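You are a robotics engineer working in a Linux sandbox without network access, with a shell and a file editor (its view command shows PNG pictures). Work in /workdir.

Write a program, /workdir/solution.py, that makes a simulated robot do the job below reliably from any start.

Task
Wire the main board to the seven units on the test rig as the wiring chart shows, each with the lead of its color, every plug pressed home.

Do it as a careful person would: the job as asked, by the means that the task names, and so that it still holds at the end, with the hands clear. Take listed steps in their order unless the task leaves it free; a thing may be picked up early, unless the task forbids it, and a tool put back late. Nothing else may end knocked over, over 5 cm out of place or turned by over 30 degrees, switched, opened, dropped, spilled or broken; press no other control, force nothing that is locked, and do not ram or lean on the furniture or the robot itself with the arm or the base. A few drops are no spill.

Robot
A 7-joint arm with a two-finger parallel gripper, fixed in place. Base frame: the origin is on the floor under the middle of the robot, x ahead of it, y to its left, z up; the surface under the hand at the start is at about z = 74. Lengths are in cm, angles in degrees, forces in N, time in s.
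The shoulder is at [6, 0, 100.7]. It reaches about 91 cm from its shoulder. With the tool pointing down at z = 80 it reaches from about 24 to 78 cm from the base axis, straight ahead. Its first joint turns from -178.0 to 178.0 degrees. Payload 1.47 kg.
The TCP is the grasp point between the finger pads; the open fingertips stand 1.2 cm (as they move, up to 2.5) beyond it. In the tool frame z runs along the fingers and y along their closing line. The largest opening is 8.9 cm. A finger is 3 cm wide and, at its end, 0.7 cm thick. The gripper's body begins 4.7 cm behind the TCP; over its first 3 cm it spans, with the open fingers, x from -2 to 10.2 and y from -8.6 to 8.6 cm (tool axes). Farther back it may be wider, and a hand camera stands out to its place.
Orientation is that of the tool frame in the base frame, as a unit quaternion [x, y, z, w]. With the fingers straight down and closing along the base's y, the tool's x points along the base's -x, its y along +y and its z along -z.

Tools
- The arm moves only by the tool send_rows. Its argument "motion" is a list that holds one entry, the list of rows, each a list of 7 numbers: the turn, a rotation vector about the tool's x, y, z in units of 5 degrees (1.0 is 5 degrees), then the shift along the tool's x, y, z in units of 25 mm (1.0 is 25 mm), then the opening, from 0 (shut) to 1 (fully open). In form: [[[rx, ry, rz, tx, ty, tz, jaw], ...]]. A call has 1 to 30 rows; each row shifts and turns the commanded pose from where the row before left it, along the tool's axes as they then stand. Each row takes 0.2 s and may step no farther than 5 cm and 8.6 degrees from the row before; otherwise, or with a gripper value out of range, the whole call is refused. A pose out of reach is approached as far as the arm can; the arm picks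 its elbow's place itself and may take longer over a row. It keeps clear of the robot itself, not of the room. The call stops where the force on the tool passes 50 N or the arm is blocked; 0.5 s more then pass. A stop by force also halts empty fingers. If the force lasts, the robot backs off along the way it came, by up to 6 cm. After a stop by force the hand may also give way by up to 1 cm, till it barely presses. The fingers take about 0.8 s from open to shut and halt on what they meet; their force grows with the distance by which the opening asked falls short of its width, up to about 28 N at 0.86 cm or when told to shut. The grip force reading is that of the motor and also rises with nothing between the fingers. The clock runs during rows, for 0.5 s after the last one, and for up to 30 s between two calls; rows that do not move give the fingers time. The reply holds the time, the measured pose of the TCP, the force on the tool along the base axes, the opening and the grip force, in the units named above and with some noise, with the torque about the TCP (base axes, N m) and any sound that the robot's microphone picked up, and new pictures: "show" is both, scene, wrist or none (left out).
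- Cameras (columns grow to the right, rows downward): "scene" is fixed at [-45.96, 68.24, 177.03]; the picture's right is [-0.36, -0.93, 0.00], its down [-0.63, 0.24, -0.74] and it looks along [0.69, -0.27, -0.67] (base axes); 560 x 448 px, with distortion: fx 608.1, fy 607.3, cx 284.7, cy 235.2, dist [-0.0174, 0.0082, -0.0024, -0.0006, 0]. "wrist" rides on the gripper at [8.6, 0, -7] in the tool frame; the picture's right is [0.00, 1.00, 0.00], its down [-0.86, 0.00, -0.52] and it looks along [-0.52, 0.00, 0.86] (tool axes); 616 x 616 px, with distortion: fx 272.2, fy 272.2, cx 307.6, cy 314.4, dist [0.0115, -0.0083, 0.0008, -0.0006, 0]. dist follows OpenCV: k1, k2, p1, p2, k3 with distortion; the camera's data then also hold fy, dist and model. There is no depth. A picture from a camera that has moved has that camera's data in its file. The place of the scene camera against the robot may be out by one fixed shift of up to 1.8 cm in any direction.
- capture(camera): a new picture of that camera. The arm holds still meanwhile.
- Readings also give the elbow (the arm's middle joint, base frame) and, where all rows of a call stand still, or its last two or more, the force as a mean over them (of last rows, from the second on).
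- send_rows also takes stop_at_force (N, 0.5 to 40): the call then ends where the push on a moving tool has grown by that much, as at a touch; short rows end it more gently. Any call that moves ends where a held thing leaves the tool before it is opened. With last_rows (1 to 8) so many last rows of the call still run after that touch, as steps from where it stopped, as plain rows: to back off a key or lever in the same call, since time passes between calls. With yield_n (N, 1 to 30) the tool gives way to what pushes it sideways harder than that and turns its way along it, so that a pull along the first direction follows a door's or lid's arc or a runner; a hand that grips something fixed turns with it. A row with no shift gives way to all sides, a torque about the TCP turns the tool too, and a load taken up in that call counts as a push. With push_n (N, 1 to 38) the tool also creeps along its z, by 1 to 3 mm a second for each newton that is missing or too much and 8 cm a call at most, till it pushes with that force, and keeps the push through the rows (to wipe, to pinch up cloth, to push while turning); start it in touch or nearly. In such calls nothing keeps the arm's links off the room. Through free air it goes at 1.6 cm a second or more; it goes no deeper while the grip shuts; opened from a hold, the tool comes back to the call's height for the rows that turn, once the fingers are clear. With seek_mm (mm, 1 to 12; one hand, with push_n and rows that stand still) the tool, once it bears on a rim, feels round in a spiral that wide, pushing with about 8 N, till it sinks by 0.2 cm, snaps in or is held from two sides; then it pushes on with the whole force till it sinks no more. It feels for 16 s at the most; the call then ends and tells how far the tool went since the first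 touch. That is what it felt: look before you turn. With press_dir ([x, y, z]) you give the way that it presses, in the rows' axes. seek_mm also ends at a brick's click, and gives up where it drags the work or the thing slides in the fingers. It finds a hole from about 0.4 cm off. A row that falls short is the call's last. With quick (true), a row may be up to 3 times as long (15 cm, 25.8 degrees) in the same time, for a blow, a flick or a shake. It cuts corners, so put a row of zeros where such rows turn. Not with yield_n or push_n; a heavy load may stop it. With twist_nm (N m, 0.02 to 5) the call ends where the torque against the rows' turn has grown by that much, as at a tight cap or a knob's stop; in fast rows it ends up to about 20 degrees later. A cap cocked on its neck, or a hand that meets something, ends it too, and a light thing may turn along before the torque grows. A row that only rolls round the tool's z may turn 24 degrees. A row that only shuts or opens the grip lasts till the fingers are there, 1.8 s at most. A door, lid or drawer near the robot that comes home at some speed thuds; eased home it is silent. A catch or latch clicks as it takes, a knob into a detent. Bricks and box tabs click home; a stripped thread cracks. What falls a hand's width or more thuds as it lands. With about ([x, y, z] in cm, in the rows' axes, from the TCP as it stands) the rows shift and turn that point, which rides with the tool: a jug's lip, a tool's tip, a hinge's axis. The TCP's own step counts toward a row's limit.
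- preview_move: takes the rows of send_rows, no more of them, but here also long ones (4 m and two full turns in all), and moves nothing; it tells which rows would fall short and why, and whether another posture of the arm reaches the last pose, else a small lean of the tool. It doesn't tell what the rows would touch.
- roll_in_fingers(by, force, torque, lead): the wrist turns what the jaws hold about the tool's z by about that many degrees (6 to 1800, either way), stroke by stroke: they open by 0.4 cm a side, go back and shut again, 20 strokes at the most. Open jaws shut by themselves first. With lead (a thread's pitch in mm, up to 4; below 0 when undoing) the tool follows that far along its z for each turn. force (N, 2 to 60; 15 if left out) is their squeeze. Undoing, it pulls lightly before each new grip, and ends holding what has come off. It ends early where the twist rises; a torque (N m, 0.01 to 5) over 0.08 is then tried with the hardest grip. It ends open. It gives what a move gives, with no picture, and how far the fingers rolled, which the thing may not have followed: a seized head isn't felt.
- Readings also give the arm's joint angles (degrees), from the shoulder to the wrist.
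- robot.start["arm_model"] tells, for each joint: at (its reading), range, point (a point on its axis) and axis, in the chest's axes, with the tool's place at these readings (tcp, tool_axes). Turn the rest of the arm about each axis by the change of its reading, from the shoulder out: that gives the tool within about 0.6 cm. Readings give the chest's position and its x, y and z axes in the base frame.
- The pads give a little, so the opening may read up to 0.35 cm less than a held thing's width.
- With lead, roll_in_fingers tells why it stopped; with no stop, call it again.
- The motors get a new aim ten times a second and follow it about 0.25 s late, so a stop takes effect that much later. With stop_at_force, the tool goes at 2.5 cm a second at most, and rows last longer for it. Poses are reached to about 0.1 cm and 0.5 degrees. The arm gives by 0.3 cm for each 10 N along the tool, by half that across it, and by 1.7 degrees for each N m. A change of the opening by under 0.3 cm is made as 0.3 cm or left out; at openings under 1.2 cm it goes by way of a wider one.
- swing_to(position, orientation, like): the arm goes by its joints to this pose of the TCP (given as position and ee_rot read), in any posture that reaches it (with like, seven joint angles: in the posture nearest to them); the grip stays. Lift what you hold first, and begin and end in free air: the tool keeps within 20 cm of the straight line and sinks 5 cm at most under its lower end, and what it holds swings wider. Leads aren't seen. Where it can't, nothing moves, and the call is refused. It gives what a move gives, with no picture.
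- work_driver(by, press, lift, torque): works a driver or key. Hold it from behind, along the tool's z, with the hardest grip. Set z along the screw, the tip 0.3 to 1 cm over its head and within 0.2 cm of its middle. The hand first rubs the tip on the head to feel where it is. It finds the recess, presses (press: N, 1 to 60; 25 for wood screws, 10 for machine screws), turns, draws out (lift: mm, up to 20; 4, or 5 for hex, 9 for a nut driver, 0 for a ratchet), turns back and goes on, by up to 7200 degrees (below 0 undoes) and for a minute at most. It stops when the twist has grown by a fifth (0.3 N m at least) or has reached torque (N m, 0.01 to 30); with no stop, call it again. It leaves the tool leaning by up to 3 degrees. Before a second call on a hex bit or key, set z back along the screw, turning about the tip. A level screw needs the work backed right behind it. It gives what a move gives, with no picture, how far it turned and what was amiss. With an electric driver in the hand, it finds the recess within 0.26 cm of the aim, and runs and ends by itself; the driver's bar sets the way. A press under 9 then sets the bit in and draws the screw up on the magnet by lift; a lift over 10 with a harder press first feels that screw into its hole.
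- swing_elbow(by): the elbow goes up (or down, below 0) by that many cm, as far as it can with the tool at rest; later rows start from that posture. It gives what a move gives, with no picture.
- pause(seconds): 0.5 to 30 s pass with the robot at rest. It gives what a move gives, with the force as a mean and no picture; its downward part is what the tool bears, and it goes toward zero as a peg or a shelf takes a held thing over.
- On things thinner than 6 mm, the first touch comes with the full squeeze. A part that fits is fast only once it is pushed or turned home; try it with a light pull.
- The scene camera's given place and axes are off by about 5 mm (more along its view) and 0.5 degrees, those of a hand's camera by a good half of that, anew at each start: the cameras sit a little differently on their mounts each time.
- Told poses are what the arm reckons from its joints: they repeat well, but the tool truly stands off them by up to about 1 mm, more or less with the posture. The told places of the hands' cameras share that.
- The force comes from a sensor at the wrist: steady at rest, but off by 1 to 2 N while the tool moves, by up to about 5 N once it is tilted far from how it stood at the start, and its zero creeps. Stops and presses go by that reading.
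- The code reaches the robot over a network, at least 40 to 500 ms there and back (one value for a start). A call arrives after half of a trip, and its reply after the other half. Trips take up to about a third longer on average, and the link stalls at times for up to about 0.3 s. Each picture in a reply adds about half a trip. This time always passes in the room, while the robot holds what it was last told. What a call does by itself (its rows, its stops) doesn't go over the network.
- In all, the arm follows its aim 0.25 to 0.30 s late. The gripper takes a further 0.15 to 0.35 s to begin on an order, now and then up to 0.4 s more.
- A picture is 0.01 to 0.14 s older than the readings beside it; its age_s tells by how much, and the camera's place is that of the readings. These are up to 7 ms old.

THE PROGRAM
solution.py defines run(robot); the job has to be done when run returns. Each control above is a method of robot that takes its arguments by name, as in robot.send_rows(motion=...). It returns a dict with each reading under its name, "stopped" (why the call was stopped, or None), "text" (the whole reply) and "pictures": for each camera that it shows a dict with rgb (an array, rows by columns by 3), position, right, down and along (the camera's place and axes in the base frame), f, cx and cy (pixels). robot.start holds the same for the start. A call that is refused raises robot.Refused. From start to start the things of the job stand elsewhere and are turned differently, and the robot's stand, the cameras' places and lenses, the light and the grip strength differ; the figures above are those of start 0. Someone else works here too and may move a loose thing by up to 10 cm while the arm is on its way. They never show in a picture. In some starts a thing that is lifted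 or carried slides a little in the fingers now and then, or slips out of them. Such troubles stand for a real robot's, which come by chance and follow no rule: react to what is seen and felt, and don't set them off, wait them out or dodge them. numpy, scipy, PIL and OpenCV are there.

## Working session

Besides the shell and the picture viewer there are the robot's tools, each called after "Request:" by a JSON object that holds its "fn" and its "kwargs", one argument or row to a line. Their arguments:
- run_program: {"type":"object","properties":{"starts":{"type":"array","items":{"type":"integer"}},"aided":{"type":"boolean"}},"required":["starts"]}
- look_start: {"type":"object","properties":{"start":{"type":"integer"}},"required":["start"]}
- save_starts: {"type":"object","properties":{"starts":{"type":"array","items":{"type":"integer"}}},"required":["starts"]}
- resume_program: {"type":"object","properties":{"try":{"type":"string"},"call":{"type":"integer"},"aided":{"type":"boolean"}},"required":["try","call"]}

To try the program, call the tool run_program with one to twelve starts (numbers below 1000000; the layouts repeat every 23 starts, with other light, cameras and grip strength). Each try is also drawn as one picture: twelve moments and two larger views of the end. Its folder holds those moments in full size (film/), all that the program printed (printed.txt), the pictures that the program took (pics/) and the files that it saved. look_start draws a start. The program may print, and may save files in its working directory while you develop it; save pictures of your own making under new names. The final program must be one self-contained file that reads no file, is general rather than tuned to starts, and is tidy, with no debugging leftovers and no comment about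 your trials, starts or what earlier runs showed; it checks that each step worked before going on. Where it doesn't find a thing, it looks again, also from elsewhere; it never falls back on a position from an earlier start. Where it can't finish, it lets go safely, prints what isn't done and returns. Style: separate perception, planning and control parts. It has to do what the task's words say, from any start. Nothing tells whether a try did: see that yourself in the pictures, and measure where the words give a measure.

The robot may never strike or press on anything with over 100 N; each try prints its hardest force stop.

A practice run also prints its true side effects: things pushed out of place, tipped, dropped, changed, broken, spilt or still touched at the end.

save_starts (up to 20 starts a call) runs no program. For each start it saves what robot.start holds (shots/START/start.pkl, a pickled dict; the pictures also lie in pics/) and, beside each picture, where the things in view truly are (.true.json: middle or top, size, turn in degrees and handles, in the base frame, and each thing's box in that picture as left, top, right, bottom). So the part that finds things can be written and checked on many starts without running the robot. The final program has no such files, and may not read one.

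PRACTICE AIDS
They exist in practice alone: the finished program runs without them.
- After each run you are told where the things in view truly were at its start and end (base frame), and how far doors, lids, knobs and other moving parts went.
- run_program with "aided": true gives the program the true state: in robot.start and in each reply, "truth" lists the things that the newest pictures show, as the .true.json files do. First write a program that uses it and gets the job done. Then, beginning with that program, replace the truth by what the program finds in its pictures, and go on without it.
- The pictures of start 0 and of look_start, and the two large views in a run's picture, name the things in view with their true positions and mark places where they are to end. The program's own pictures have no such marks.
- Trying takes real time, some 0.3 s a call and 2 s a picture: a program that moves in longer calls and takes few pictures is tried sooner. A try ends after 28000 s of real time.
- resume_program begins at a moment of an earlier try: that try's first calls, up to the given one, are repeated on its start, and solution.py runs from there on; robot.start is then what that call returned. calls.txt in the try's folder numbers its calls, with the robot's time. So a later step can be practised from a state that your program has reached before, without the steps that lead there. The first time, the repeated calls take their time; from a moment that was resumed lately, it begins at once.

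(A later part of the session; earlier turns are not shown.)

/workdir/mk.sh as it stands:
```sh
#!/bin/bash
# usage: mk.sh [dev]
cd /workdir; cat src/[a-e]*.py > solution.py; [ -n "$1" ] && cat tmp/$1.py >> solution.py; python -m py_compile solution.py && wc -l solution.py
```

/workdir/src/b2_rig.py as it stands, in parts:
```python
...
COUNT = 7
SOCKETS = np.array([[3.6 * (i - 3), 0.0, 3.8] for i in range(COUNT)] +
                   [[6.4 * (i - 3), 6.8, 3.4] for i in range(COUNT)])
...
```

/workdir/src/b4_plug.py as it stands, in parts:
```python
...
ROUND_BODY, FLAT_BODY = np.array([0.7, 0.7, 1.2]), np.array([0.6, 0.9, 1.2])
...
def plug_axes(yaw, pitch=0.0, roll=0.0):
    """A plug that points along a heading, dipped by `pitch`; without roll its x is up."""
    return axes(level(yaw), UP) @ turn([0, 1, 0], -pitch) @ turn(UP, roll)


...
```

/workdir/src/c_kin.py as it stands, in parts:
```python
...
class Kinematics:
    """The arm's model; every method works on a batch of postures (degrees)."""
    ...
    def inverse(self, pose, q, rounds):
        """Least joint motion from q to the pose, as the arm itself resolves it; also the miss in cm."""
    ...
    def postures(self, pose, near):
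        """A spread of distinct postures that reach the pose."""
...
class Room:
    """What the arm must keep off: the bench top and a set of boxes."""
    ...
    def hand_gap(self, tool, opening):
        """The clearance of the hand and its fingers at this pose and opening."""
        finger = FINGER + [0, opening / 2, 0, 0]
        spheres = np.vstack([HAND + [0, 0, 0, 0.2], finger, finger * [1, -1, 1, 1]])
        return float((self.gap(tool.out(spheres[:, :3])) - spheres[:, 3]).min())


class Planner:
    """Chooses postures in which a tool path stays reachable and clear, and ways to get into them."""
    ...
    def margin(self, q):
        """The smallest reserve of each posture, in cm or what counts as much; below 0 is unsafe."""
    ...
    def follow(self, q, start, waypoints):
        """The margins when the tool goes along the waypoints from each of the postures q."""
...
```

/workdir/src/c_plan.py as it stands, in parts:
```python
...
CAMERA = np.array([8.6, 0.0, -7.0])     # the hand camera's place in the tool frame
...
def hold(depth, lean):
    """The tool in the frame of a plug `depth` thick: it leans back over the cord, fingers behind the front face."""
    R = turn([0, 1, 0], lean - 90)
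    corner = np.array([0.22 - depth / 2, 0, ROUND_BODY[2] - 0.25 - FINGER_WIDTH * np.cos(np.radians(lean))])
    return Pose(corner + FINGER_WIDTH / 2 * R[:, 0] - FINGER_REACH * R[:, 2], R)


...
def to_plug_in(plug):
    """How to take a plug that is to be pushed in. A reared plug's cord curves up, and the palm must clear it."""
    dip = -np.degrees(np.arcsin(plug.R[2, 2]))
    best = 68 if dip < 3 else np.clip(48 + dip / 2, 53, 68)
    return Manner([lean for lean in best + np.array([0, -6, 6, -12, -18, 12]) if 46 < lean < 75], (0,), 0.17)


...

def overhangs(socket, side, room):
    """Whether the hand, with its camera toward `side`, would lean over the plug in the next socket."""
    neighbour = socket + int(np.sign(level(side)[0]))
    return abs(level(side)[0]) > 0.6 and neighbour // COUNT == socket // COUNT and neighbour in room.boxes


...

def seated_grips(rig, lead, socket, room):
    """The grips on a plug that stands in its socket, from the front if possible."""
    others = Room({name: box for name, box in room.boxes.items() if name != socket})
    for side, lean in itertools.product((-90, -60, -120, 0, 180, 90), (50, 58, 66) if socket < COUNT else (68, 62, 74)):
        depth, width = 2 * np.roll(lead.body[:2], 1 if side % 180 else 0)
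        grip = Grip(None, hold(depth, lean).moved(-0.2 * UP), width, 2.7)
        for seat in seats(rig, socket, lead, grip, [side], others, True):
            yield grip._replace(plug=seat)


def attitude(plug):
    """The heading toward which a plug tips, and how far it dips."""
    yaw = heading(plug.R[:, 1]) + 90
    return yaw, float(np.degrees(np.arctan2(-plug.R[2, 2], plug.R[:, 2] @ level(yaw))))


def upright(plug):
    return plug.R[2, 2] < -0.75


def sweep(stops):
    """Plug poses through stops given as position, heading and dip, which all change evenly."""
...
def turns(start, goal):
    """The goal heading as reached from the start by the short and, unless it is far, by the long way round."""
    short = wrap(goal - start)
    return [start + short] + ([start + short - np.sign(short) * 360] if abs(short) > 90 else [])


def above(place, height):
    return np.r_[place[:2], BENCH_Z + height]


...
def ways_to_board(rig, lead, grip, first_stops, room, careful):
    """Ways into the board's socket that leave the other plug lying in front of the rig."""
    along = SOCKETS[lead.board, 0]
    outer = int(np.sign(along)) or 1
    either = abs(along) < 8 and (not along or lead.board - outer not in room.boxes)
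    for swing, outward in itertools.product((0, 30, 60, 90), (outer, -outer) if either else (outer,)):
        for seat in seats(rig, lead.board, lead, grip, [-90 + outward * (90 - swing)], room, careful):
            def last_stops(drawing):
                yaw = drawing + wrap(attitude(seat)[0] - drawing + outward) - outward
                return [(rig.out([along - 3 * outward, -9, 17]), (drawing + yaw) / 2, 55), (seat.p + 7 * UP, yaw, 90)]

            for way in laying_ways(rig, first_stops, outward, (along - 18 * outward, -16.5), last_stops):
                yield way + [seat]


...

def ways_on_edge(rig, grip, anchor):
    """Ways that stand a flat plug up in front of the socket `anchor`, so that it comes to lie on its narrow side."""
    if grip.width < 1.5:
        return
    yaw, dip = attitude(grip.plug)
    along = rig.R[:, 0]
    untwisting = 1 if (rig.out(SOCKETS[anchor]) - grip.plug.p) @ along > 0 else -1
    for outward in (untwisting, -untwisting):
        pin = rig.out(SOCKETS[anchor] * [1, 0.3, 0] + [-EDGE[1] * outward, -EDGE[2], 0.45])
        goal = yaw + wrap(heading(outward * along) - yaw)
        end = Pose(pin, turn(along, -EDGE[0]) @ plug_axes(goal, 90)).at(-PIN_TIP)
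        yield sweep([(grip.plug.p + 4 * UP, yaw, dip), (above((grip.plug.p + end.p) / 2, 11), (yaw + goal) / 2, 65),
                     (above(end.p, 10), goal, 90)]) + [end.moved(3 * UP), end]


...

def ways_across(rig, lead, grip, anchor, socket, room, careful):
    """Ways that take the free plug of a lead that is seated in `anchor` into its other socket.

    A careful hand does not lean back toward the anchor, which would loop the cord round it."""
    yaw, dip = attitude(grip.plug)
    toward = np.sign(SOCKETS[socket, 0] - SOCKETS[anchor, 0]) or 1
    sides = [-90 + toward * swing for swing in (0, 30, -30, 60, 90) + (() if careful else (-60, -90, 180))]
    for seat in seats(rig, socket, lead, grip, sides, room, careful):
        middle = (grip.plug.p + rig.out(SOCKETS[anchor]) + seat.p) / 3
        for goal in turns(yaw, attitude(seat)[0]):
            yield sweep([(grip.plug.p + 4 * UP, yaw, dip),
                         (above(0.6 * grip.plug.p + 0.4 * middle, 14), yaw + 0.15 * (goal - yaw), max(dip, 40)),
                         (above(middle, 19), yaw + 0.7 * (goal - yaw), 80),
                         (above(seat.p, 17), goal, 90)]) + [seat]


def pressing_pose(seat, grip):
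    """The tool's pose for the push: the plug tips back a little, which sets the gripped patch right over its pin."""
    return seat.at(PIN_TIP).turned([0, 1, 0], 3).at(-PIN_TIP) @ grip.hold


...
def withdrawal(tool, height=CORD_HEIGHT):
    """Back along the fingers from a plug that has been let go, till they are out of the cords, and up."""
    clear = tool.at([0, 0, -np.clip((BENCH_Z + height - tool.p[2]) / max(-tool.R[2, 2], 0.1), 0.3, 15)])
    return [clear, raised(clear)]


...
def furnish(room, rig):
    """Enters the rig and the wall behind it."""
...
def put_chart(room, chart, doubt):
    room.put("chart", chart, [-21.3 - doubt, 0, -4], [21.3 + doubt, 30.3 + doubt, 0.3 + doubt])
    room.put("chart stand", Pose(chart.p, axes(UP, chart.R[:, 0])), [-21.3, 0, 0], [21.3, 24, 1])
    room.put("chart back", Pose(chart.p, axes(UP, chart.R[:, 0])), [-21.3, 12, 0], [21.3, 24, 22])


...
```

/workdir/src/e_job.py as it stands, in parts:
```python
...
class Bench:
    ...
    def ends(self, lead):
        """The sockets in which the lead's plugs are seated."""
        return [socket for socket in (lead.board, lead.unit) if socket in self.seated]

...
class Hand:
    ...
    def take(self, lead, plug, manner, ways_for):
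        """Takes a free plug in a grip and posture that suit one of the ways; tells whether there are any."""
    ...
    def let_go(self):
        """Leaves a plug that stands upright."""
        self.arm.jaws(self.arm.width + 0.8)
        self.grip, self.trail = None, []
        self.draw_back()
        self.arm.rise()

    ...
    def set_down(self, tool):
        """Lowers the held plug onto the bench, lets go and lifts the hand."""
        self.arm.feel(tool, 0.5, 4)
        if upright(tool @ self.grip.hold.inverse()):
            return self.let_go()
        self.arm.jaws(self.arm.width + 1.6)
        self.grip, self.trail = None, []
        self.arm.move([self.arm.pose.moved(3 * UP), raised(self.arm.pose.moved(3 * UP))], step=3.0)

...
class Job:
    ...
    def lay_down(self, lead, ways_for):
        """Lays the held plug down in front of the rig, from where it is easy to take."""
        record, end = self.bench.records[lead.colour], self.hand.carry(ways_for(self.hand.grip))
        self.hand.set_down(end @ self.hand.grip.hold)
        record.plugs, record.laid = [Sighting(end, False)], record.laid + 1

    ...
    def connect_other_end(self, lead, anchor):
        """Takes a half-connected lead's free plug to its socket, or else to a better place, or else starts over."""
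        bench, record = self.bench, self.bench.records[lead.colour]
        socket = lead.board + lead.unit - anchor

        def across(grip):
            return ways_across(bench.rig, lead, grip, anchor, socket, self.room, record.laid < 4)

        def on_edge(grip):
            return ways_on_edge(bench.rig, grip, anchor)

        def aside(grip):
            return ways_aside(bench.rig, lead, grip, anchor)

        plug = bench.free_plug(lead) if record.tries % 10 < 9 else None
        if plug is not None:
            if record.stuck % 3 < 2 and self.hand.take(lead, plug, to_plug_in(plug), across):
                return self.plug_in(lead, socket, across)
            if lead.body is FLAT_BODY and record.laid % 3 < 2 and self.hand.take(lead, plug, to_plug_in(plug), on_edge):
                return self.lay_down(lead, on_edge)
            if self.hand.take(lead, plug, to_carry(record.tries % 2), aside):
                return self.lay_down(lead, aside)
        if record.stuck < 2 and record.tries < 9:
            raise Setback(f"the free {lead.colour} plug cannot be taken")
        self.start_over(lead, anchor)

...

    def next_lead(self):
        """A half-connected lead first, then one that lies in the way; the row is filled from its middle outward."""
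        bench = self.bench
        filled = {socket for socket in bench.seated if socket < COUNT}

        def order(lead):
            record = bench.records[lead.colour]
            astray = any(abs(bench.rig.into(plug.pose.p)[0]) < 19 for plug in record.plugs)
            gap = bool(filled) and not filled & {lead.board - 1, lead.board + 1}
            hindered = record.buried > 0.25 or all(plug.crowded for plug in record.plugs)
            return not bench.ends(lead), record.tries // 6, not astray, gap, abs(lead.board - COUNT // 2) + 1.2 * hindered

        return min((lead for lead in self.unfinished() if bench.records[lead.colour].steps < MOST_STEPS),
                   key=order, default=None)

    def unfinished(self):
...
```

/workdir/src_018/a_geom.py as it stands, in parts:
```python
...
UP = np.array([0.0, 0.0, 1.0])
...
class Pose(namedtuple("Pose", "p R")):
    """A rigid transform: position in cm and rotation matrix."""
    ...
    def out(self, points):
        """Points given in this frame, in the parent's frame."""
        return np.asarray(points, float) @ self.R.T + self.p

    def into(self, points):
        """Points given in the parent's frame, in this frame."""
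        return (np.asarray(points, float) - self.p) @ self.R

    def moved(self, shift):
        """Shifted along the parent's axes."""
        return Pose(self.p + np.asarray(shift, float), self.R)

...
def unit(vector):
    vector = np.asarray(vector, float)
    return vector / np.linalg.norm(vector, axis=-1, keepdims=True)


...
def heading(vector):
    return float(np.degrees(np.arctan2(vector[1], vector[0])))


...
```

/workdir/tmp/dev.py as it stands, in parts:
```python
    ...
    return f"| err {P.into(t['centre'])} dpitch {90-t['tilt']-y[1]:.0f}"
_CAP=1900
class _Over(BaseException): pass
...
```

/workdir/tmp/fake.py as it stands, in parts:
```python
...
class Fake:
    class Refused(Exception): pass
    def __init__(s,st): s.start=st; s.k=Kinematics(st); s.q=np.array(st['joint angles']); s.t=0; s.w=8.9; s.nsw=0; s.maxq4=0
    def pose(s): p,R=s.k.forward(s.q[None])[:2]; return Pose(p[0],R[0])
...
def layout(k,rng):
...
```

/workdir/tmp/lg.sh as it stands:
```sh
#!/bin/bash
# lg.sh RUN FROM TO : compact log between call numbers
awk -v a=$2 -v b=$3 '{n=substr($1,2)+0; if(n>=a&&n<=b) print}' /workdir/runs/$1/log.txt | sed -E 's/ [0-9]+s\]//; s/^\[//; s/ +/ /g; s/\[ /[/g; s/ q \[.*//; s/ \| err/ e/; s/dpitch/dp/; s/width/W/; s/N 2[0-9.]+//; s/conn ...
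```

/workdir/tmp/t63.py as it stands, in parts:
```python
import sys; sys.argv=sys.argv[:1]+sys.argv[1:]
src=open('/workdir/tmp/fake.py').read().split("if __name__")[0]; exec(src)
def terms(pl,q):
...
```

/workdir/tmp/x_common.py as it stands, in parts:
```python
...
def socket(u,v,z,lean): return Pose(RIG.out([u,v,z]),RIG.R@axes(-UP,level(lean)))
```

View /workdir/tmp/a.png

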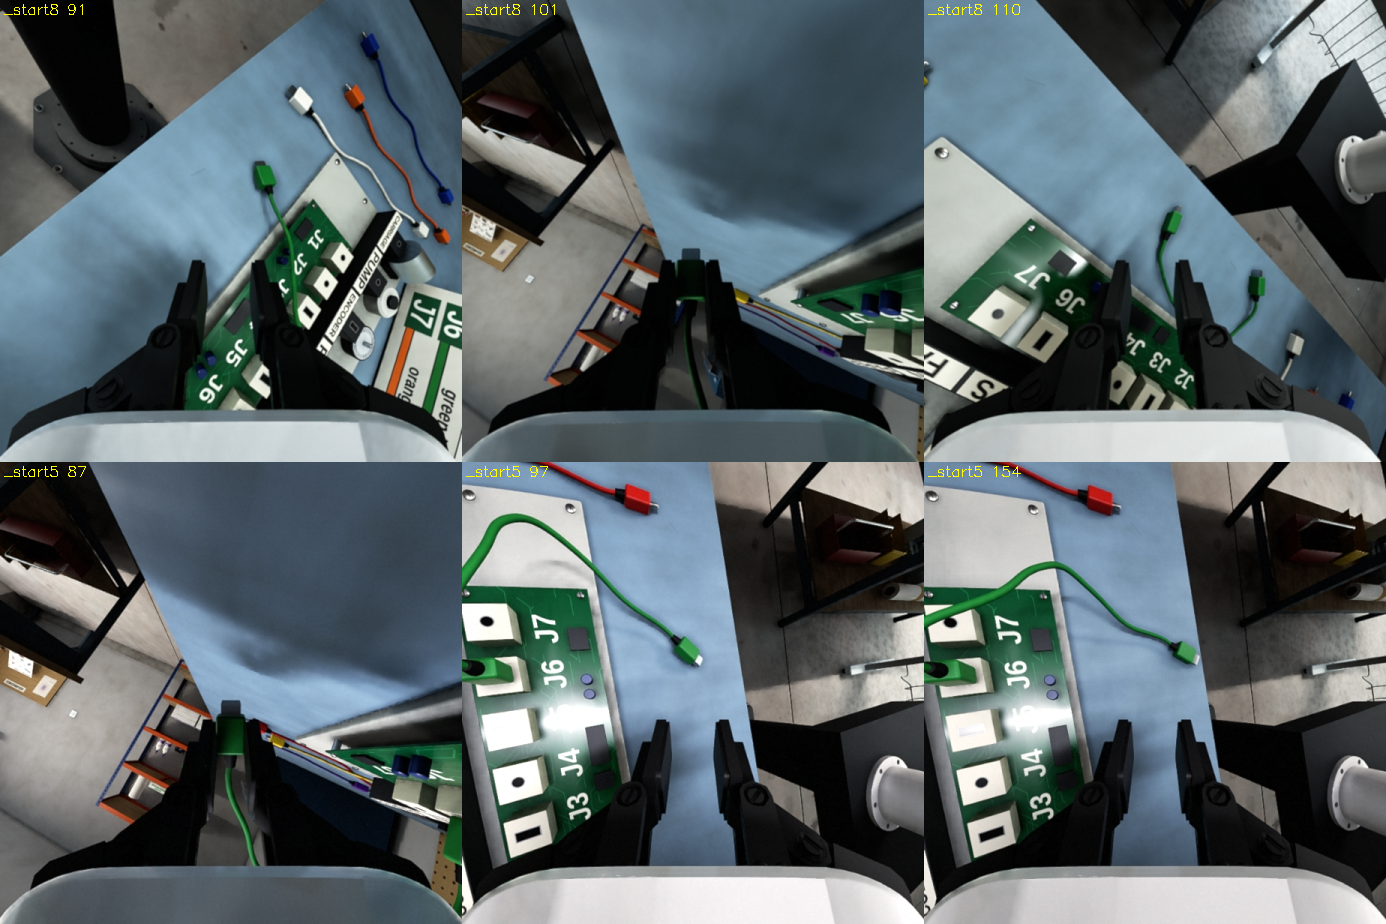

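```bash
cd /workdir && cat > tmp/t70.py <<'EOF'
import re,glob,sys
for f in sorted(glob.glob('/workdir/runs/01[5789]*/log.txt')+glob.glob('/workdir/runs/02*/log.txt')):
    L=[l.split('] ',1)[1].strip() for l in open(f) if l.startswith('[') and '] ' in l]
    st=None
    for t in L:
        if t.startswith('== connect_board'): st='A'; col=t.split()[2]; pick=side=None
        elif t.startswith('inspect') and 'NONE' not in t and st:
            n=[float(x) for x in re.findall(r'-?\d+\.?\d*',t.split('|')[0])]
            if st=='A': pick=n
            elif st=='B':
                if col in('purple','white','green'): print(col[:2],f.split('/')[3][1:],'pick %4.0f %4.0f h%5.0f'%(pick[0],pick[1],pick[3]),'lean',lean,'side %4d'%side,'tail %4.0f %4.0f h%5.0f dip %3.0f roll %4.0f'%(n[0],n[1],n[3],n[4],n[5]),'EDGE' if 45<n[5]%180<135 else '')
                st=None
        elif t.startswith('grasped') and st=='A': lean=t.split()[2]
        elif t.startswith('carried') and st=='A': side=int(t.split()[2])
        elif t.startswith('HOME') and st=='A': st='B'
EOF
python tmp/t70.py | sort -k1,1 -k5,5n
```

```text
gr 15_start1 pick   13  -17 h  -21 lean 68 side    0 tail   -7   -9 h  -31 dip  18 roll  -83 EDGE
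gr 15_start5 pick  -49  -17 h  -99 lean 50 side    0 tail  -10  -14 h -117 dip  20 roll  179 
gr 20_start5 pick  -49  -17 h  -99 lean 50 side  180 tail   23   -9 h  -84 dip  18 roll  168 
gr 15_start0 pick  -13  -14 h -179 lean 68 side    0 tail  -12  -12 h -135 dip  27 roll   -2 
gr 15_start1 pick  -47  -14 h  -98 lean 68 side    0 tail   -5   -8 h   -2 dip   8 roll   -4 
gr 15_start11 pick   15  -14 h   -3 lean 68 side    0 tail   -6  -13 h  -61 dip  20 roll   87 EDGE
gr 15_start3 pick  -13  -14 h -176 lean 68 side    0 tail  -11  -13 h -122 dip  28 roll  180 
gr 15_start6 pick  -13  -14 h -177 lean 68 side    0 tail  -12  -12 h -128 dip  18 roll  179 
gr 15_start8 pick  -13  -14 h -176 lean 68 side    0 tail  -10  -10 h  -94 dip  33 roll -119 EDGE
gr 19_start0 pick  -13  -14 h -177 lean 68 side    0 tail  -11  -12 h -128 dip  28 roll  179 
gr 19_start3 pick  -13  -14 h -176 lean 68 side    0 tail  -10  -11 h -127 dip  43 roll -178 
gr 19_start5 pick  -13  -14 h -177 lean 68 side    0 tail  -12  -12 h -133 dip  26 roll  179 
gr 19_start6 pick  -13  -14 h -177 lean 56 side    0 tail  -12  -12 h -129 dip  19 roll  174 
gr 19_start8 pick  -13  -14 h -176 lean 68 side    0 tail  -12  -12 h -134 dip  23 roll   -1 
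gr 20_start0 pick  -13  -14 h -177 lean 68 side    0 tail   -9   -9 h  -88 dip  20 roll   86 EDGE
gr 20_start8 pick  -13  -14 h -176 lean 68 side    0 tail  -12  -12 h -128 dip  15 roll -178 
gr 15_start9 pick  -13  -13 h -119 lean 50 side  270 tail   -3   -9 h  -75 dip  19 roll   87 EDGE
gr 19_start4 pick   15  -12 h    5 lean 68 side    0 tail   -8  -12 h  -92 dip  85 roll   34 
gr 20_start5 pick  -16  -12 h    6 lean 68 side    0 tail    1  -13 h  137 dip  -0 roll    0 
gr 15_start4 pick   15  -11 h    7 lean 68 side    0 tail   -7  -12 h  -67 dip  20 roll   87 EDGE
gr 19_start11 pick  -43   12 h   94 lean 68 side    0 tail   -4  -13 h  -74 dip  29 roll   45 
gr 19_start1 pick  -48   13 h   93 lean 68 side    0 tail   -4  -12 h  -66 dip  25 roll -107 EDGE
gr 15_start10 pick  -41   17 h   78 lean 67 side    0 tail   -5  -14 h  -85 dip  17 roll -179 
gr 19_start10 pick  -41   17 h   81 lean 68 side    0 tail   -6  -14 h -117 dip  41 roll  178 
gr 15_start7 pick  -48   18 h   88 lean 68 side    0 tail   -3  -13 h  -67 dip  19 roll   53 EDGE
gr 19_start7 pick  -48   18 h   88 lean 68 side    0 tail   -4  -12 h  -72 dip  15 roll  -90 EDGE
gr 15_start2 pick  -44   21 h   69 lean 68 side    0 tail   -4  -15 h  -80 dip  21 roll -177 
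gr 19_start2 pick  -44   21 h   69 lean 68 side    0 tail  -10  -12 h -113 dip  17 roll    1 
gr 19_start9 pick  -40   21 h   84 lean 68 side    0 tail   -4  -13 h  -67 dip  20 roll   89 EDGE
gr 20_start3 pick  -36   21 h   99 lean 68 side  180 tail   22   -9 h  -95 dip   4 roll   93 EDGE
pu 15_start6 pick   12  -21 h  -48 lean 68 side  180 tail   13   -9 h -106 dip  23 roll  -99 EDGE
pu 15_start8 pick  -10  -14 h -150 lean 50 side  180 tail    1   -9 h  -10 dip  13 roll   88 EDGE
pu 15_start8 pick  -13  -14 h  173 lean 68 side  180 tail   12  -12 h   25 dip  27 roll    2 
pu 19_start5 pick   12  -12 h  -36 lean 68 side    0 tail  -15  -11 h  -57 dip   4 roll  137 
pu 19_start3 pick   15  -10 h    8 lean 68 side  180 tail   14   -9 h -101 dip  24 roll   92 EDGE
pu 19_start6 pick   15  -10 h    8 lean 68 side  180 tail   13  -11 h  -66 dip  80 roll  163 
pu 15_start0 pick   36   11 h   85 lean 68 side  180 tail   17  -10 h  -45 dip  17 roll   -0 
pu 17_start0 pick   36   11 h   85 lean 68 side  180 tail   14  -10 h  -80 dip  18 roll  -89 EDGE
pu 19_start0 pick   36   11 h   85 lean 68 side  180 tail   10  -15 h  -82 dip  18 roll    4 
pu 15_start5 pick   39   12 h   90 lean 68 side  180 tail   10  -12 h  -96 dip  15 roll   91 EDGE
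pu 15_start8 pick   41   12 h   82 lean 68 side  180 tail   17   -9 h  -40 dip  17 roll    1 
pu 17_start8 pick   41   12 h   82 lean 68 side  180 tail   11  -12 h  -95 dip  11 roll  -90 EDGE
pu 19_start5 pick   39   12 h   90 lean 68 side  180 tail    9  -12 h -102 dip  21 roll  -89 EDGE
pu 19_start8 pick   41   12 h   82 lean 68 side  180 tail    9  -12 h -100 dip  11 roll  -88 EDGE
pu 15_start11 pick   35   13 h   90 lean 68 side  180 tail    9  -12 h -102 dip  26 roll  106 EDGE
pu 19_start11 pick   35   13 h   90 lean 68 side  180 tail    8  -12 h -102 dip  11 roll   91 EDGE
pu 15_start2 pick   46   14 h   75 lean 68 side  180 tail   16  -10 h  -52 dip  16 roll    2 
pu 15_start7 pick   39   14 h   94 lean 68 side  180 tail   10  -12 h  -95 dip  29 roll  128 EDGE
pu 19_start2 pick   46   14 h   75 lean 68 side  180 tail   10  -12 h  -96 dip  12 roll   89 EDGE
pu 19_start7 pick   39   14 h   94 lean 68 side  180 tail    8  -13 h -102 dip  11 roll   93 EDGE
pu 15_start10 pick   44   18 h   72 lean 68 side  180 tail   10  -12 h  -94 dip  13 roll   90 EDGE
pu 15_start9 pick   38   18 h   90 lean 68 side  180 tail   13  -11 h  -77 dip  20 roll  -83 EDGE
pu 19_start10 pick   44   18 h   72 lean 68 side  180 tail    9  -14 h  -92 dip  32 roll  128 EDGE
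pu 19_start9 pick   38   18 h   90 lean 68 side  180 tail    9  -12 h -103 dip  12 roll   92 EDGE
pu 15_start4 pick   36   19 h   96 lean 68 side  180 tail   12  -13 h  -80 dip -39 roll   81 EDGE
pu 19_start4 pick   36   19 h   96 lean 68 side  180 tail   10  -15 h  -86 dip  10 roll    2 
pu 15_start1 pick   43   20 h   83 lean 68 side  180 tail    9  -16 h  -90 dip   8 roll    2 
pu 17_start1 pick   43   20 h   83 lean 68 side  180 tail   11  -12 h  -94 dip  12 roll  -89 EDGE
pu 19_start1 pick   43   20 h   83 lean 68 side  180 tail    9  -12 h -102 dip  12 roll  -88 EDGE
wh 15_start0 pick  -13  -14 h  177 lean 68 side    0 tail  -11   -9 h -109 dip  38 roll  180 
wh 15_start11 pick   15  -14 h    1 lean 68 side    0 tail   -7  -10 h  -45 dip   2 roll  105 EDGE
wh 15_start8 pick  -13  -14 h  176 lean 68 side    0 tail  -13  -12 h -118 dip  13 roll   -9 
wh 15_start9 pick  -13  -14 h -177 lean 68 side    0 tail  -15  -12 h -131 dip  27 roll   -6 
wh 15_start2 pick  -25  -12 h  -80 lean 56 side    0 tail  -16  -10 h -135 dip  21 roll   -7 
wh 19_start4 pick  -30  -12 h  -94 lean 50 side    0 tail  -13  -14 h -114 dip  25 roll   -6 
wh 19_start9 pick   15  -12 h    4 lean 68 side    0 tail  -11  -12 h -110 dip  82 roll   16 
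wh 19_start11 pick   15  -11 h    6 lean 68 side    0 tail  -12  -12 h -115 dip  81 roll   13 
wh 19_start2 pick   15  -11 h    7 lean 62 side    0 tail  -11  -12 h -138 dip  88 roll  -15 
wh 15_start3 pick  -30   10 h  105 lean 56 side    0 tail  -10  -14 h  -94 dip  21 roll    7 
wh 19_start3 pick  -30   10 h  105 lean 56 side    0 tail  -10  -14 h  -90 dip  20 roll    7 
wh 15_start0 pick  -29   11 h   89 lean 68 side    0 tail   10    7 h  121 dip  17 roll   25 
wh 19_start0 pick  -29   11 h   89 lean 68 side    0 tail   -9  -14 h  -88 dip  26 roll    7 
wh 15_start6 pick  -29   13 h   97 lean 62 side    0 tail  -10  -14 h  -91 dip  19 roll    5 
wh 15_start8 pick  -28   13 h   99 lean 56 side    0 tail   10    7 h  122 dip  18 roll   19 
wh 19_start6 pick  -29   13 h   97 lean 62 side    0 tail   -9  -14 h  -85 dip  17 roll   -6 
wh 19_start8 pick  -28   13 h   99 lean 62 side    0 tail   -8  -14 h  -83 dip  17 roll  175 
wh 15_start1 pick  -27   15 h   84 lean 68 side    0 tail  -12  -13 h -102 dip  22 roll    8 
wh 19_start1 pick  -27   15 h   84 lean 68 side    0 tail   -8  -14 h  -81 dip  25 roll   -7 
wh 15_start7 pick  -30   16 h  103 lean 62 side    0 tail  -10  -14 h  -93 dip  15 roll    9 
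wh 19_start7 pick  -30   16 h  103 lean 62 side    0 tail   -9  -14 h  -87 dip  18 roll  171 
wh 15_start4 pick  -27   17 h   80 lean 68 side    0 tail  -13  -12 h -105 dip  25 roll   -8 
wh 15_start5 pick  -28   18 h   91 lean 63 side    0 tail  -11  -13 h  -96 dip  20 roll    7 
wh 19_start5 pick  -28   18 h   90 lean 62 side    0 tail   -9  -14 h  -85 dip  20 roll  169 
wh 15_start10 pick  -26   21 h   87 lean 50 side    0 tail  -10  -13 h  -99 dip  27 roll    7 
wh 19_start10 pick  -26   21 h   86 lean 50 side    0 tail   -9  -15 h  -97 dip  27 roll   -7 
```

```bash
cd /workdir && cat tmp/t63.py; cat tmp/ld.py; cat > tmp/t71.py <<'EOF'
exec(open('/workdir/tmp/fake.py').read().split("if __name__")[0])
for k in range(12):
    rng=np.random.default_rng(k); T=layout(k,rng); room=Room(); furnish(room,T[1]); put_chart(room,T[2],.3); pl=Planner(Kinematics(T[0]),room); rig=T[1]
    q0=np.array(T[0]['joint angles']); out=[]
    for sock,side in((13,0),(11,0),(9,180)):
        r=[]
        for lean in(50,56,62,68,74):
            seat=rig@Pose(SOCKETS[sock]+UP*1.2,plug_axes(side,90)); tool=seat@hold(1.2,lean).moved([-.3,0,0])
            way=[tool.moved(12*UP),tool]+withdrawal(tool)
            q=pl.kinematics.postures(way[0],q0); m=np.minimum(pl.margin(q),pl.follow(q,way[0],way[1:])).max() if len(q) else -9
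            q=pl.kinematics.postures(tool,q0); m2=pl.margin(q).max() if len(q) else -9
            r.append(f'{m:4.1f}/{m2:4.1f}')
        out.append(' '.join(r))
    print(k,rig.p[:2],round(heading(rig.R[:,0])),' | '.join(out))
EOF
python tmp/t71.py
```

```text
import sys; sys.argv=sys.argv[:1]+sys.argv[1:]
src=open('/workdir/tmp/fake.py').read().split("if __name__")[0]; exec(src)
def terms(pl,q):
    m=pl.kinematics; c,r=m.spheres(q); g=pl.room.gap(c)-r; lim=np.minimum(q-m.low,m.high-q)
    return dict(room=g[0,:-len(HAND)].min()-2,hand=g[0,-len(HAND):].min()+1.5,self=m.self_clearance(c,r)[0]-2,**{f'j{i+1}':(lim[0,i]-2)/3 for i in range(7)},q4=(q[0,3]-25)/4)
for k in map(int,sys.argv[1:]):
    rng=np.random.default_rng(k); T=layout(k,rng); f=Fake(T[0]); f.grip=0; j=Job(f); b=j.bench; b.survey(); rig=b.rig; pl=j.arm.planner
    for l in LEADS:
        if l.colour in('purple','yellow','white'):
            for s in (l.board,l.unit): b.enter(l,s,rig@Pose(SOCKETS[s]+UP*1.2,plug_axes(-90,90)))
    l=LEADS[5]; b.enter(l,5,rig@Pose(SOCKETS[5]+UP*1.2,plug_axes(0,90)))
    print('start',k,rig.p.round())
    for u,v,yaw,dip in ((-11.6,-12,-133,26),(0,-14,-80,25),(13.8,-14,-31,8),(20,-13,0,5),(22,-12,-30,15)):
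        P=rig@Pose(np.array([u,v,1.]),plug_axes(yaw,dip)); P=P.moved(-UP*hover(l,P)); G=[g for g in grips(l,P,to_plug_in(P),b.clutter(l)) if g.width>1.5][:3]; res=[]
        for g in G:
            tool=g.plug@g.hold; best=(-99,'')
            for way in ways_across(rig,l,g,5,13,j.room,True):
                path=[raised(tool),tool.moved(8*UP),tool]+tool_path(g,way)
                for q in pl.kinematics.postures(path[0],j.arm.q):
                    q=q[None]; w=(99,'')
                    poses=subdivide(path[0],path[1:],4,10)
                    for i,pose in enumerate(poses):
                        q,miss=pl.kinematics.inverse(pose,q,3); t=terms(pl,q); t['miss']=-9 if miss[0]>.3 else 99; n=min(t,key=t.get)
                        if t[n]<w[0]: w=(t[n],f'{n}@{i}/{len(poses)}')
                        if w[0]<best[0] or w[0]<-3: break
                    if w[0]>best[0]: best=w
            res.append(f'{np.degrees(np.arctan2(g.hold.R[2,2],-g.hold.R[0,2])):.0f}:{best[0]:.1f} {best[1]}')
        print('  ',(u,v,yaw,dip),res,flush=True)
import glob,pickle,json,time
for _f in sorted(glob.glob('/workdir/src/[abc]*.py')): exec(open(_f).read())
np.set_printoptions(precision=2,suppress=True,linewidth=200)
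def reps(run,pat='*'): return [pickle.load(open(f,'rb')) for f in sorted(glob.glob(f'/workdir/runs/{run}/rep_{pat}.pkl'))]
def save(n,im): cv2.imwrite(n,np.ascontiguousarray(im[...,::-1]) if im.ndim==3 else im)
def tile(L,cols):
    L=list(L)
    while len(L)%cols: L.append(L[0]*0)
    return np.vstack([np.hstack(L[i:i+cols]) for i in range(0,len(L),cols)])
0 [53.3 24.3] -45 -9.0/-9.0 -9.0/-9.0 -9.0/-9.0 -9.0/-9.0 -9.0/ 0.8 | -5.6/ 5.9 -9.0/ 8.3 -9.0/10.1 -9.0/11.7  4.9/13.0 |  9.3/14.7  9.3/15.0  9.3/15.0  9.3/15.1  9.3/15.1
1 [ 44.3 -13.5] -90 -9.0/ 9.2 -9.0/11.4 -9.0/13.3  5.7/13.9  8.9/14.4 |  8.0/13.7  8.4/14.0  8.8/14.4  9.0/14.7  9.2/14.9 |  8.9/15.5  8.9/15.5  9.0/15.5  8.9/15.5  8.8/15.5
2 [ 44.3 -11. ] -90 -9.0/11.5 -9.0/13.0  2.8/13.6  8.5/14.1  9.0/14.5 |  8.3/13.9  8.6/14.2  8.9/14.5  9.1/14.8  9.2/15.0 |  9.0/15.4  8.9/15.5  9.0/15.5  8.9/15.5  8.8/15.5
3 [ 55.3 -15. ] -90 -9.0/-9.0 -9.0/-9.0 -9.0/-9.0 -9.0/ 1.4 -9.0/ 6.4 | -9.0/ 8.8 -9.0/10.6 -9.0/12.1  4.1/13.4  7.9/14.2 |  9.2/15.2  9.3/15.2  9.3/15.2  9.3/15.2  9.3/15.2
4 [ 47.8 -17. ] -90 -9.0/-9.0 -9.0/ 3.4 -6.6/ 7.4 -9.0/10.1  0.2/12.2 | -9.0/13.0  2.3/13.5  8.0/14.0  8.8/14.3  9.1/14.7 |  9.1/15.5  9.0/15.5  9.0/15.5  9.0/15.5  8.9/15.4
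5 [ 55.3 -17. ] -90 -9.0/-9.0 -9.0/-9.0 -9.0/-9.0 -9.0/-9.0 -9.0/ 3.5 | -6.9/ 7.0 -9.0/ 9.1 -9.0/10.9 -0.3/12.4  6.3/13.7 |  9.3/15.2  9.3/15.2  9.3/15.2  9.3/15.2  9.3/15.2
6 [ 48.3 -13.5] -90 -9.0/ 4.7 -9.0/ 8.0 -9.0/10.4 -9.0/12.4  5.9/14.1 |  2.2/13.4  7.2/13.8  8.6/14.2  9.0/14.5  9.2/14.8 |  9.1/15.4  9.1/15.4  9.0/15.4  9.0/15.4  9.0/15.4
7 [53.8 -9. ] -90 -9.0/ 2.4 -5.7/ 6.4 -9.0/ 8.9 -9.0/10.9  2.6/12.6 | -9.0/13.5  5.0/13.8  8.6/14.1  9.0/14.4  9.2/14.6 |  9.1/15.0  9.1/15.1  9.3/15.1  9.3/15.2  9.3/15.2
8 [ 53.8 -17.5] -90 -9.0/-9.0 -9.0/-9.0 -9.0/-9.0 -9.0/-9.0 -9.0/ 5.6 | -9.0/ 8.3 -9.0/10.3 -9.0/11.9  3.3/13.4  7.8/14.2 |  9.3/15.3  9.2/15.3  9.3/15.3  9.3/15.3  9.3/15.2
9 [52.8 27.3] -45 -9.0/-9.0 -9.0/-9.0 -9.0/-9.0 -9.0/-9.0 -9.0/ 1.2 | -5.6/ 5.9 -9.0/ 8.1 -9.0/ 9.8 -9.0/11.3  4.3/12.6 |  9.1/14.6  9.2/14.8  9.3/14.9  9.3/15.0  9.3/15.0
10 [ 44.3 -18.5] -90 -9.0/-9.0 -5.2/ 6.2 -9.0/ 9.3 -9.0/11.6  4.2/13.7 | -9.0/13.1  5.6/13.6  8.5/14.1  8.9/14.5  9.1/14.8 |  8.9/15.7  8.9/15.6  8.9/15.6  8.9/15.6  8.8/15.5
11 [ 57.8 -10.5] -90 -9.0/-9.0 -9.0/-9.0 -9.0/-9.0 -9.0/ 4.2 -6.4/ 7.3 | -9.0/ 9.5 -9.0/10.9 -9.0/12.2  4.8/13.3  7.9/14.3 |  9.0/14.8  9.1/14.9  9.3/15.0  9.3/15.0  9.3/15.0
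```

```bash
cd /workdir && tmp/lg.sh 019_start3 284 395 150 | cut -c1-150 | head -60; echo; tmp/lg.sh 019_start5 500 585 120 | head -24;  tmp/lg.sh 019_start5 570 590 160
```

```text
284 inspect green [13.9 -14.1 0.9] [-32. 8. 174.] h 0.0 
293 grasped lean 20 w 1.8 open 3.4 tipx -0.70 W 1.88  
293 == lay_down green
295 carried side 243 w 1.88 
298 == other_end green
304 inspect green [-0.1 -15.8 1. ] [-87. 13. -168.] h 0.0 
312 grasped lean 54 w 1.8 open 3.4 tipx -0.57 W 1.88  
314 carried side 180 w 1.88 
343 press 0.84/0 0.80/3 0.76/6 0.73/10 0.71/13 0.69/15 0.64/19 0.64/22 0.29/19r-4 0.18/21 -0.06/20r-4 -0.27/21 -0.57/18r-4 -0.57/21 -0.65/24r-4 -0.53/
350 holds False
350 SETBACK insert the plug did not go into its socket w 1.84
355 == other_end green
368 inspect green [2.5 -8.5 1.1] [28. 17. -165.] h 0.0 
379 grasped lean 56 w 1.8 open 3.4 tipx -0.56 W 1.81  
382 carried side 180 w 1.84 

505 inspect green [-0.2 -14.8 1.1] [-86. 27. 180.] h 0.0 
514 grasped lean 67 w 1.8 open 3.4 tipx -0.97 W 1.8  
516 carried side 180 w 1.8 
531 press 1.33/-0 1.30/3 1.30/6 1.29/10 1.29/12 1.25/16 1.20/18 1.15/21 1.11/20r-4 1.02/20r-4
545 press 1.32/0 1.15/1 1.14/5 1.14/9 1.12/12 1.10/14 1.03/16 1.03/18 0.95/21 0.91/21r-4 0.86/21r-4
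572 press 1.16/0 0.96/0 0.75/3 0.74/5 0.73/10 0.75/12 0.71/16 0.60/16 0.50/18 0.41/20 0.33/20r-4 0.02/18r-4 0.01/22 -0.1
579 holds False
579 SETBACK insert the plug did not go into its socket w 1.8
581 > heard pop, thud F [0.3, 0.4, 0.7] w 1.8
572 press 1.16/0 0.96/0 0.75/3 0.74/5 0.73/10 0.75/12 0.71/16 0.60/16 0.50/18 0.41/20 0.33/20r-4 0.02/18r-4 0.01/22 -0.11/21r-4 -0.21/22r-4 -0.01/20r+8 0.11/20r
579 holds False
579 SETBACK insert the plug did not go into its socket w 1.8
581 > heard pop, thud F [0.3, 0.4, 0.7] w 1.8
```

```bash
cd /workdir && for s in 0 1 2 3 4 5 6 7 8 9 10 11; do grep -h "scan" runs/019_start$s/log.txt | head -2 | sed 's/.*scan ([^)]*)//' | tr '\n' ' ' | cut -c1-260; echo; done
```

```text
 red:(32,12c) purple:(35,-17)(37,11)b0.1 yellow:(30,22c)(29,-7c)b0.7  blue:(-40,24)(-41,-4)b0.7 white:(-29,11)(-29,-18) green:(-50,-7)(-46,22) orange:(-31,-10c)(-39,17c)b1.4 

 red:(35,-9c)(32,19c) purple:(41,-8)(43,20) yellow:(28,-13c)(28,16c)  blue:(-35,21)(-39,-8) white:(-29,-13)(-27,15) green:(-46,-16)(-48,13) orange:(-35,-17c)(-34,12c) 

 red:(31,21)(32,-7) purple:(39,-14)(46,14) yellow:(24,-15c)(27,14)  blue:(-32,23)(-29,-6) white:(-29,16c)(-25,-12) green:(-54,-6)(-44,21) orange:(-37,-18c)(-36,11c) 

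 red:(32,16c)(43,-10) purple:(36,-12)(40,16)b0.3 yellow:(29,-15c)(25,13c)  blue:(-41,25)(-40,-4) white:(-30,10) green:(-36,21) orange:(-31,-17c)(-36,11c)b3.5 

 red:(34,-15c)(31,14c) purple:(40,-9)(35,19) yellow:(26,-14c)(26,14c)  blue:(-35,21)(-37,-8) white:(-30,-12)(-27,17) green:(-44,-3)(-42,25) orange:(-28,23c)(-30,-5c)b0.7 

 red:(33,15)(24,-12)b0.4 purple:(40,-17)(39,12) yellow:(26,20c)(30,-8c)  blue:(-39,-15)(-39,13) white:(-28,17)(-27,-11) green:(-44,11)(-49,-17) orange:(-35,-11c)(-33,18c) 

 red:(41,22)(33,-5)b0.7 purple:(44,-13c)(43,16c)b3.0 yellow:(25,-8c)(33,20c)  blue:(-40,22)(-46,-6) white:(-29,13)(-25,-15) green:(-42,-6)(-35,21) orange:(-28,24c)(-35,-4c)b5.4 

 red:(34,25c)(31,-3c) purple:(42,-14)(39,14) yellow:(27,-14c)(30,15c)  blue:(-40,-19)(-39,10) white:(-30,16)(-23,-12) green:(-48,-10)(-48,18) orange:(-35,24c)(-31,-4c) 

 red:(34,-17c)(34,12c) purple:(38,-16)(41,12) yellow:(27,-9c)(29,20c)  blue:(-41,-13)(-39,15) white:(-28,14)(-23,-15) green:(-44,-8)(-48,21) orange:(-32,-10c)(-32,19c) 

 red:(32,-15)(35,13c) purple:(39,-11)(38,18)b0.1 yellow:(31,22c)(28,-7c)  blue:(-29,21)(-37,-7c)b0.1 white:(-22,-13)(-30,14c) green:(-42,-8)(-40,21) orange:(-37,-16c)(-36,13c)b1.8 

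 red:(32,-9c)(35,20c) purple:(36,-9)(44,18) yellow:(26,-17)(30,11c)  blue:(-40,-4)(-39,24) white:(-26,21)(-26,-8) green:(-41,17)(-45,-11) orange:(-36,-13c)(-32,15c) 

 red:(31,-8c)(26,21c)b0.5 purple:(36,-16)(35,13) yellow:(27,-17c)(31,11c)  blue:(-40,24)(-40,-5c) white:(-32,17c)(-28,-12) green:(-40,-16)(-43,12c) orange:(-34,23c)(-33,-6c) 
```

```bash
cd /workdir && cat > tmp/sub.py <<'EOF'
def sub(path, old, new, count=1):
    s=open(path).read(); assert s.count(old)==count, (path, old, s.count(old))
    open(path,'w').write(s.replace(old,new))
def cut(path, first, upto, new=''):
    s=open(path).read(); a=s.index(first); b=s.index(upto,a); open(path,'w').write(s[:a]+new+s[b:])
E='/workdir/src/e_job.py'; D='/workdir/src/d_arm.py'; C='/workdir/src/c_plan.py'; K='/workdir/src/c_kin.py'; B4='/workdir/src/b4_plug.py'
EOF
python - <<'EOF'
exec(open('/workdir/tmp/sub.py').read())
cut(C,'def ways_on_edge','def pressing_pose','''def ways_across(rig, lead, grip, anchor, socket, room, careful):
    """Ways that take the free plug of a lead that is seated in `anchor` into its other socket.

    A hand that has to lean back toward the anchor passes behind it, lest the cord loop round the fingers."""
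    yaw, dip = attitude(grip.plug)
    toward = np.sign(SOCKETS[socket, 0] - SOCKETS[anchor, 0]) or 1
    for swing in (0, 30, -30, 60, 90, -60, -90, 180):
        for seat in seats(rig, socket, lead, grip, [-90 + toward * swing], room, careful):
            middle = (grip.plug.p + rig.out(SOCKETS[anchor]) + seat.p) / 3
            first = 0.6 * grip.plug.p + 0.4 * middle
            if swing == -90:
                first, middle = rig.out(SOCKETS[anchor] + [[-8 * toward, -8, 0], [-4 * toward, 6, 0]])
            for goal in turns(yaw, attitude(seat)[0]):
                yield sweep([(grip.plug.p + 4 * UP, yaw, dip), (above(first, 14), yaw + 0.15 * (goal - yaw), max(dip, 40)),
                             (above(middle, 19), yaw + 0.7 * (goal - yaw), 80), (above(seat.p, 17), goal, 90)]) + [seat]


''')
cut(C,'def overhangs','def seated_grips','''def overhangs(rig, socket, tool, room):
    """Whether the hand would lean over the plug in the next socket of the board, or its camera come down on a plug."""
    camera = rig.into(tool.out(CAMERA))[:2]
    side = unit(camera - SOCKETS[socket, :2])[0]
    return any(np.linalg.norm(SOCKETS[other, :2] - camera) < 3.5
               or (abs(side) > 0.6 and other == socket + np.sign(side) and other // COUNT == socket // COUNT)
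               for other in range(len(SOCKETS)) if other in room.boxes)


def seats(rig, socket, lead, grip, sides, room, careful):
    """The plug's poses in a socket for which the hand has room, with the camera toward each of `sides`."""
    for side in sides:
        if lead.body is FLAT_BODY and side % 180 != (0 if grip.width > 1.5 else 90):
            continue
        seat = rig @ Pose(SOCKETS[socket] + UP * lead.body[2], plug_axes(side, 90))
        if not (careful and overhangs(rig, socket, seat @ grip.hold, room)) and all(
                room.hand_gap(seat @ grip.hold, grip.width + play) > 0.05 for play in (0, 0.8)):
            yield seat


''')
sub(C,"next socket of the board, or","next socket, or")
sub(C,'''    either = abs(along) < 8 and (not along or lead.board - outer not in room.boxes)
''','''    either = abs(along) < (5 if careful else 8)
''')
sub(E,'''        def on_edge(grip):
            return ways_on_edge(bench.rig, grip, anchor)

''','')
sub(E,'''            if lead.body is FLAT_BODY and record.laid % 3 < 2 and self.hand.take(lead, plug, to_plug_in(plug), on_edge):
                return self.lay_down(lead, on_edge)
''','')
sub(E,"self.room, record.laid < 4)","self.room, record.laid < 3)")
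sub(E,'''        if upright(tool @ self.grip.hold.inverse()):
            return self.let_go()
''','')
cut(E,'    def next_lead','        return min((lead for','''    def next_lead(self):
        """A half-connected lead first, then one that lies in the way.

        Flat plugs need free sockets to their left, so their leads go next, from the rightmost unit on.
        The round ones then fill the board's row from its middle outward."""
        bench = self.bench

        def order(lead):
            record = bench.records[lead.colour]
            astray = any(abs(bench.rig.into(plug.pose.p)[0]) < 19 for plug in record.plugs)
            hindered = record.buried > 0.25 or all(plug.crowded for plug in record.plugs)
            rank = -lead.unit if lead.body is FLAT_BODY else abs(lead.board - COUNT // 2) + 0.8 * hindered
            return not bench.ends(lead), record.tries // 6, not astray, rank

''')
EOF
python tmp/fake.py 0 3 5 & python tmp/fake.py 8 9 11; wait
```

```text
8 seated 14 sim 1294 real 28 swings 67 q4 159 greR:20/-180 greA:68/0 greB:62/-180 purA:68/-180 purB:53/-180 whiA:56/-180 whiB:57/-180 yelA:68/-90 yelB:53/-90 redA:68/-180 redB:20/-63 redB:54/-60 bluA:68/-180 bluB:55/-90 oraA:68/0 oraB:53/-90 P10:68/-90 P8:68/-90 P7:68/-90
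white lead: the arm finds no way on with the plug
Not sure: a purple plug may not be quite home.
Not sure: a yellow plug may not be quite home.
Not sure: a white plug may not be quite home.
Not sure: a orange plug may not be quite home.
0 seated 14 sim 1644 real 42 swings 91 q4 163 redA:62/-180 redB:56/-60 greA:68/0 greB:54/-90 purR:40/-180 purR:20/-180 purA:68/-180 purB:58/-90 whiR:20/-180 whiR:20/-180 whiA:68/-180 whiB:20/-63 whiB:53/-90 yelA:62/-120 yelB:54/-90 bluA:68/-180 bluB:20/-63 bluB:56/-90 oraA:68/0 oraB:54/-60 P10:68/-90 P0:50/-90 P6:50/-90 P3:50/-90 P1:50/-90
Not sure: a blue plug may not be quite home.
Not sure: a yellow plug may not be quite home.
9 seated 14 sim 1463 real 28 swings 68 q4 174 greA:68/0 greB:53/-180 purA:68/-180 purB:62/-180 whiA:62/-180 whiB:54/-90 yelA:62/-120 yelB:53/-90 redA:68/-180 redB:47/-90 bluA:68/-180 bluB:50/-60 oraA:68/0 oraB:51/-90 P11:68/-90 P2:50/-90 P7:68/-90 P1:50/-90 P0:50/-90 P10:68/-90
3 seated 14 sim 1049 real 26 swings 64 q4 155 greA:68/0 greB:50/-180 purA:68/-180 purB:57/-90 whiA:62/-180 whiB:54/-90 yelA:68/-120 yelB:53/-90 redA:68/-180 redB:53/-90 bluA:68/-180 bluB:60/-90 oraA:68/0 oraB:61/-90
Not sure: a purple plug may not be quite home.
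Not sure: a white plug may not be quite home.
Not sure: a green plug may not be quite home.
11 seated 14 sim 1736 real 31 swings 69 q4 158 greA:68/0 greB:63/-90 purA:68/-180 purB:57/-180 whiA:68/-180 whiB:55/-90 yelA:68/-90 yelB:53/-90 redA:50/-180 redB:20/-117 redB:62/-90 bluA:68/-180 bluB:63/-90 oraA:68/0 oraB:61/-90 P12:68/-90 P10:68/-90 P8:68/-90 P5:50/-90 P2:50/-90 P0:50/-90 P13:68/-90 P12:68/-90 P8:68/-90 P0:50/-90
5 seated 14 sim 1137 real 27 swings 60 q4 157 greA:68/0 greB:50/-90 purA:68/-180 purB:61/-180 whiA:56/-180 whiB:59/-180 yelA:68/-90 yelB:53/-90 redA:68/-180 redB:55/-90 bluA:68/-180 bluB:56/-90 oraA:68/0 oraB:68/-60 P5:50/-90
```

```bash
cd /workdir && python - <<'EOF'
exec(open('/workdir/tmp/sub.py').read())
cut(E,'    def next_lead','        return min((lead for','''    def next_lead(self):
        """A half-connected lead comes first. Flat plugs need free sockets to their left, so their leads go next,
        from the rightmost unit on. The round ones then fill the board's row from its middle outward."""
        bench = self.bench

        def order(lead):
            record = bench.records[lead.colour]
            in_front = any(abs(bench.rig.into(plug.pose.p)[0]) < 17 for plug in record.plugs)
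            hindered = record.buried > 0.25 or all(plug.crowded for plug in record.plugs)
            outward = 0 if in_front else 1 + abs(lead.board - COUNT // 2) + 0.8 * hindered
            return not bench.ends(lead), record.tries // 6, -lead.unit if lead.body is FLAT_BODY else outward

''')
EOF
python tmp/fake.py 0 1 2 & python tmp/fake.py 4 6 10; wait; sed -i 's/^_CAP=1900/_CAP=2100/' tmp/dev.py; ./mk.sh dev; cp -r src src_021
```

```text
Not sure: a red plug may not be quite home.
Not sure: a purple plug may not be quite home.
4 seated 14 sim 1531 real 33 swings 65 q4 165 greA:68/0 greB:59/-90 purA:68/-180 purB:55/-180 whiA:68/-180 whiB:56/-90 yelR:40/-180 yelA:62/-60 yelB:56/-90 redA:68/-180 redB:58/-90 bluA:68/-180 bluB:53/-60 oraA:68/0 oraB:53/-90 P13:68/-90 P13:68/-90 P10:68/-90 P1:50/-90 P11:68/-90 P10:68/-90 P5:50/-90
Not sure: a blue plug may not be quite home.
Not sure: a orange plug may not be quite home.
0 seated 14 sim 1478 real 33 swings 77 q4 156 greA:68/0 greB:50/-180 purA:68/-180 purB:54/-90 whiA:68/-180 whiB:58/-90 yelA:62/-120 yelB:56/-90 redA:62/-180 redB:53/-120 bluA:68/-180 bluB:54/-90 oraA:68/0 oraB:68/-60 P9:68/-90 P3:50/-90 P0:50/-90 P1:50/-90 P13:68/-90 P10:68/-90
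Not sure: a yellow plug may not be quite home.
Not sure: a green plug may not be quite home.
6 seated 14 sim 1297 real 29 swings 72 q4 155 greA:68/0 greB:53/-180 purA:68/-180 purB:61/-90 whiA:56/-180 whiB:54/-180 yelA:62/-120 yelB:53/-90 redA:68/-180 redB:61/-60 bluA:68/-180 bluB:62/-120 oraA:56/0 oraB:52/-90 P8:68/-90 P12:68/-90 P6:50/-90
1 seated 14 sim 1466 real 30 swings 74 q4 160 greA:68/0 greB:59/-180 purA:68/-180 purB:59/-180 whiA:62/-180 whiB:56/-90 yelA:68/-90 yelB:62/-90 redA:68/-180 redB:52/-60 bluA:68/-180 bluB:50/-60 oraA:68/0 oraB:52/-60 P3:50/-90 P0:58/-90 P3:50/-90 P12:68/-90 P5:50/-90 P1:50/-90
Not sure: a blue plug may not be quite home.
Not sure: a blue plug may not be quite home.
Not sure: a yellow plug may not be quite home.
Not sure: a orange plug may not be quite home.
10 seated 14 sim 1365 real 34 swings 77 q4 164 greA:68/0 greB:53/-180 purA:68/-180 purB:53/-90 whiA:50/-180 whiB:58/-180 yelA:62/-120 yelB:47/-90 redA:68/-180 redB:60/-90 bluA:68/-180 bluB:51/-90 oraA:68/0 oraB:54/-60 P3:50/-90 P12:68/-90 P11:68/-90 P4:50/-90
Not sure: a blue plug may not be quite home.
Not sure: a red plug may not be quite home.
Not sure: a green plug may not be quite home.
2 seated 14 sim 1676 real 39 swings 84 q4 161 greA:68/0 greB:53/-90 purA:68/-180 purB:62/-180 whiA:68/-180 whiB:53/-180 yelA:56/-120 yelB:58/-90 redA:62/-180 redB:55/-60 bluA:68/-180 bluB:58/-90 oraA:68/0 oraB:50/-90 P9:68/-90 P6:50/-90 P5:50/-90 P6:50/-90 P13:68/-90 P10:68/-90 P3:50/-90 P2:50/-90 P1:58/-90
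1978 solution.py
```

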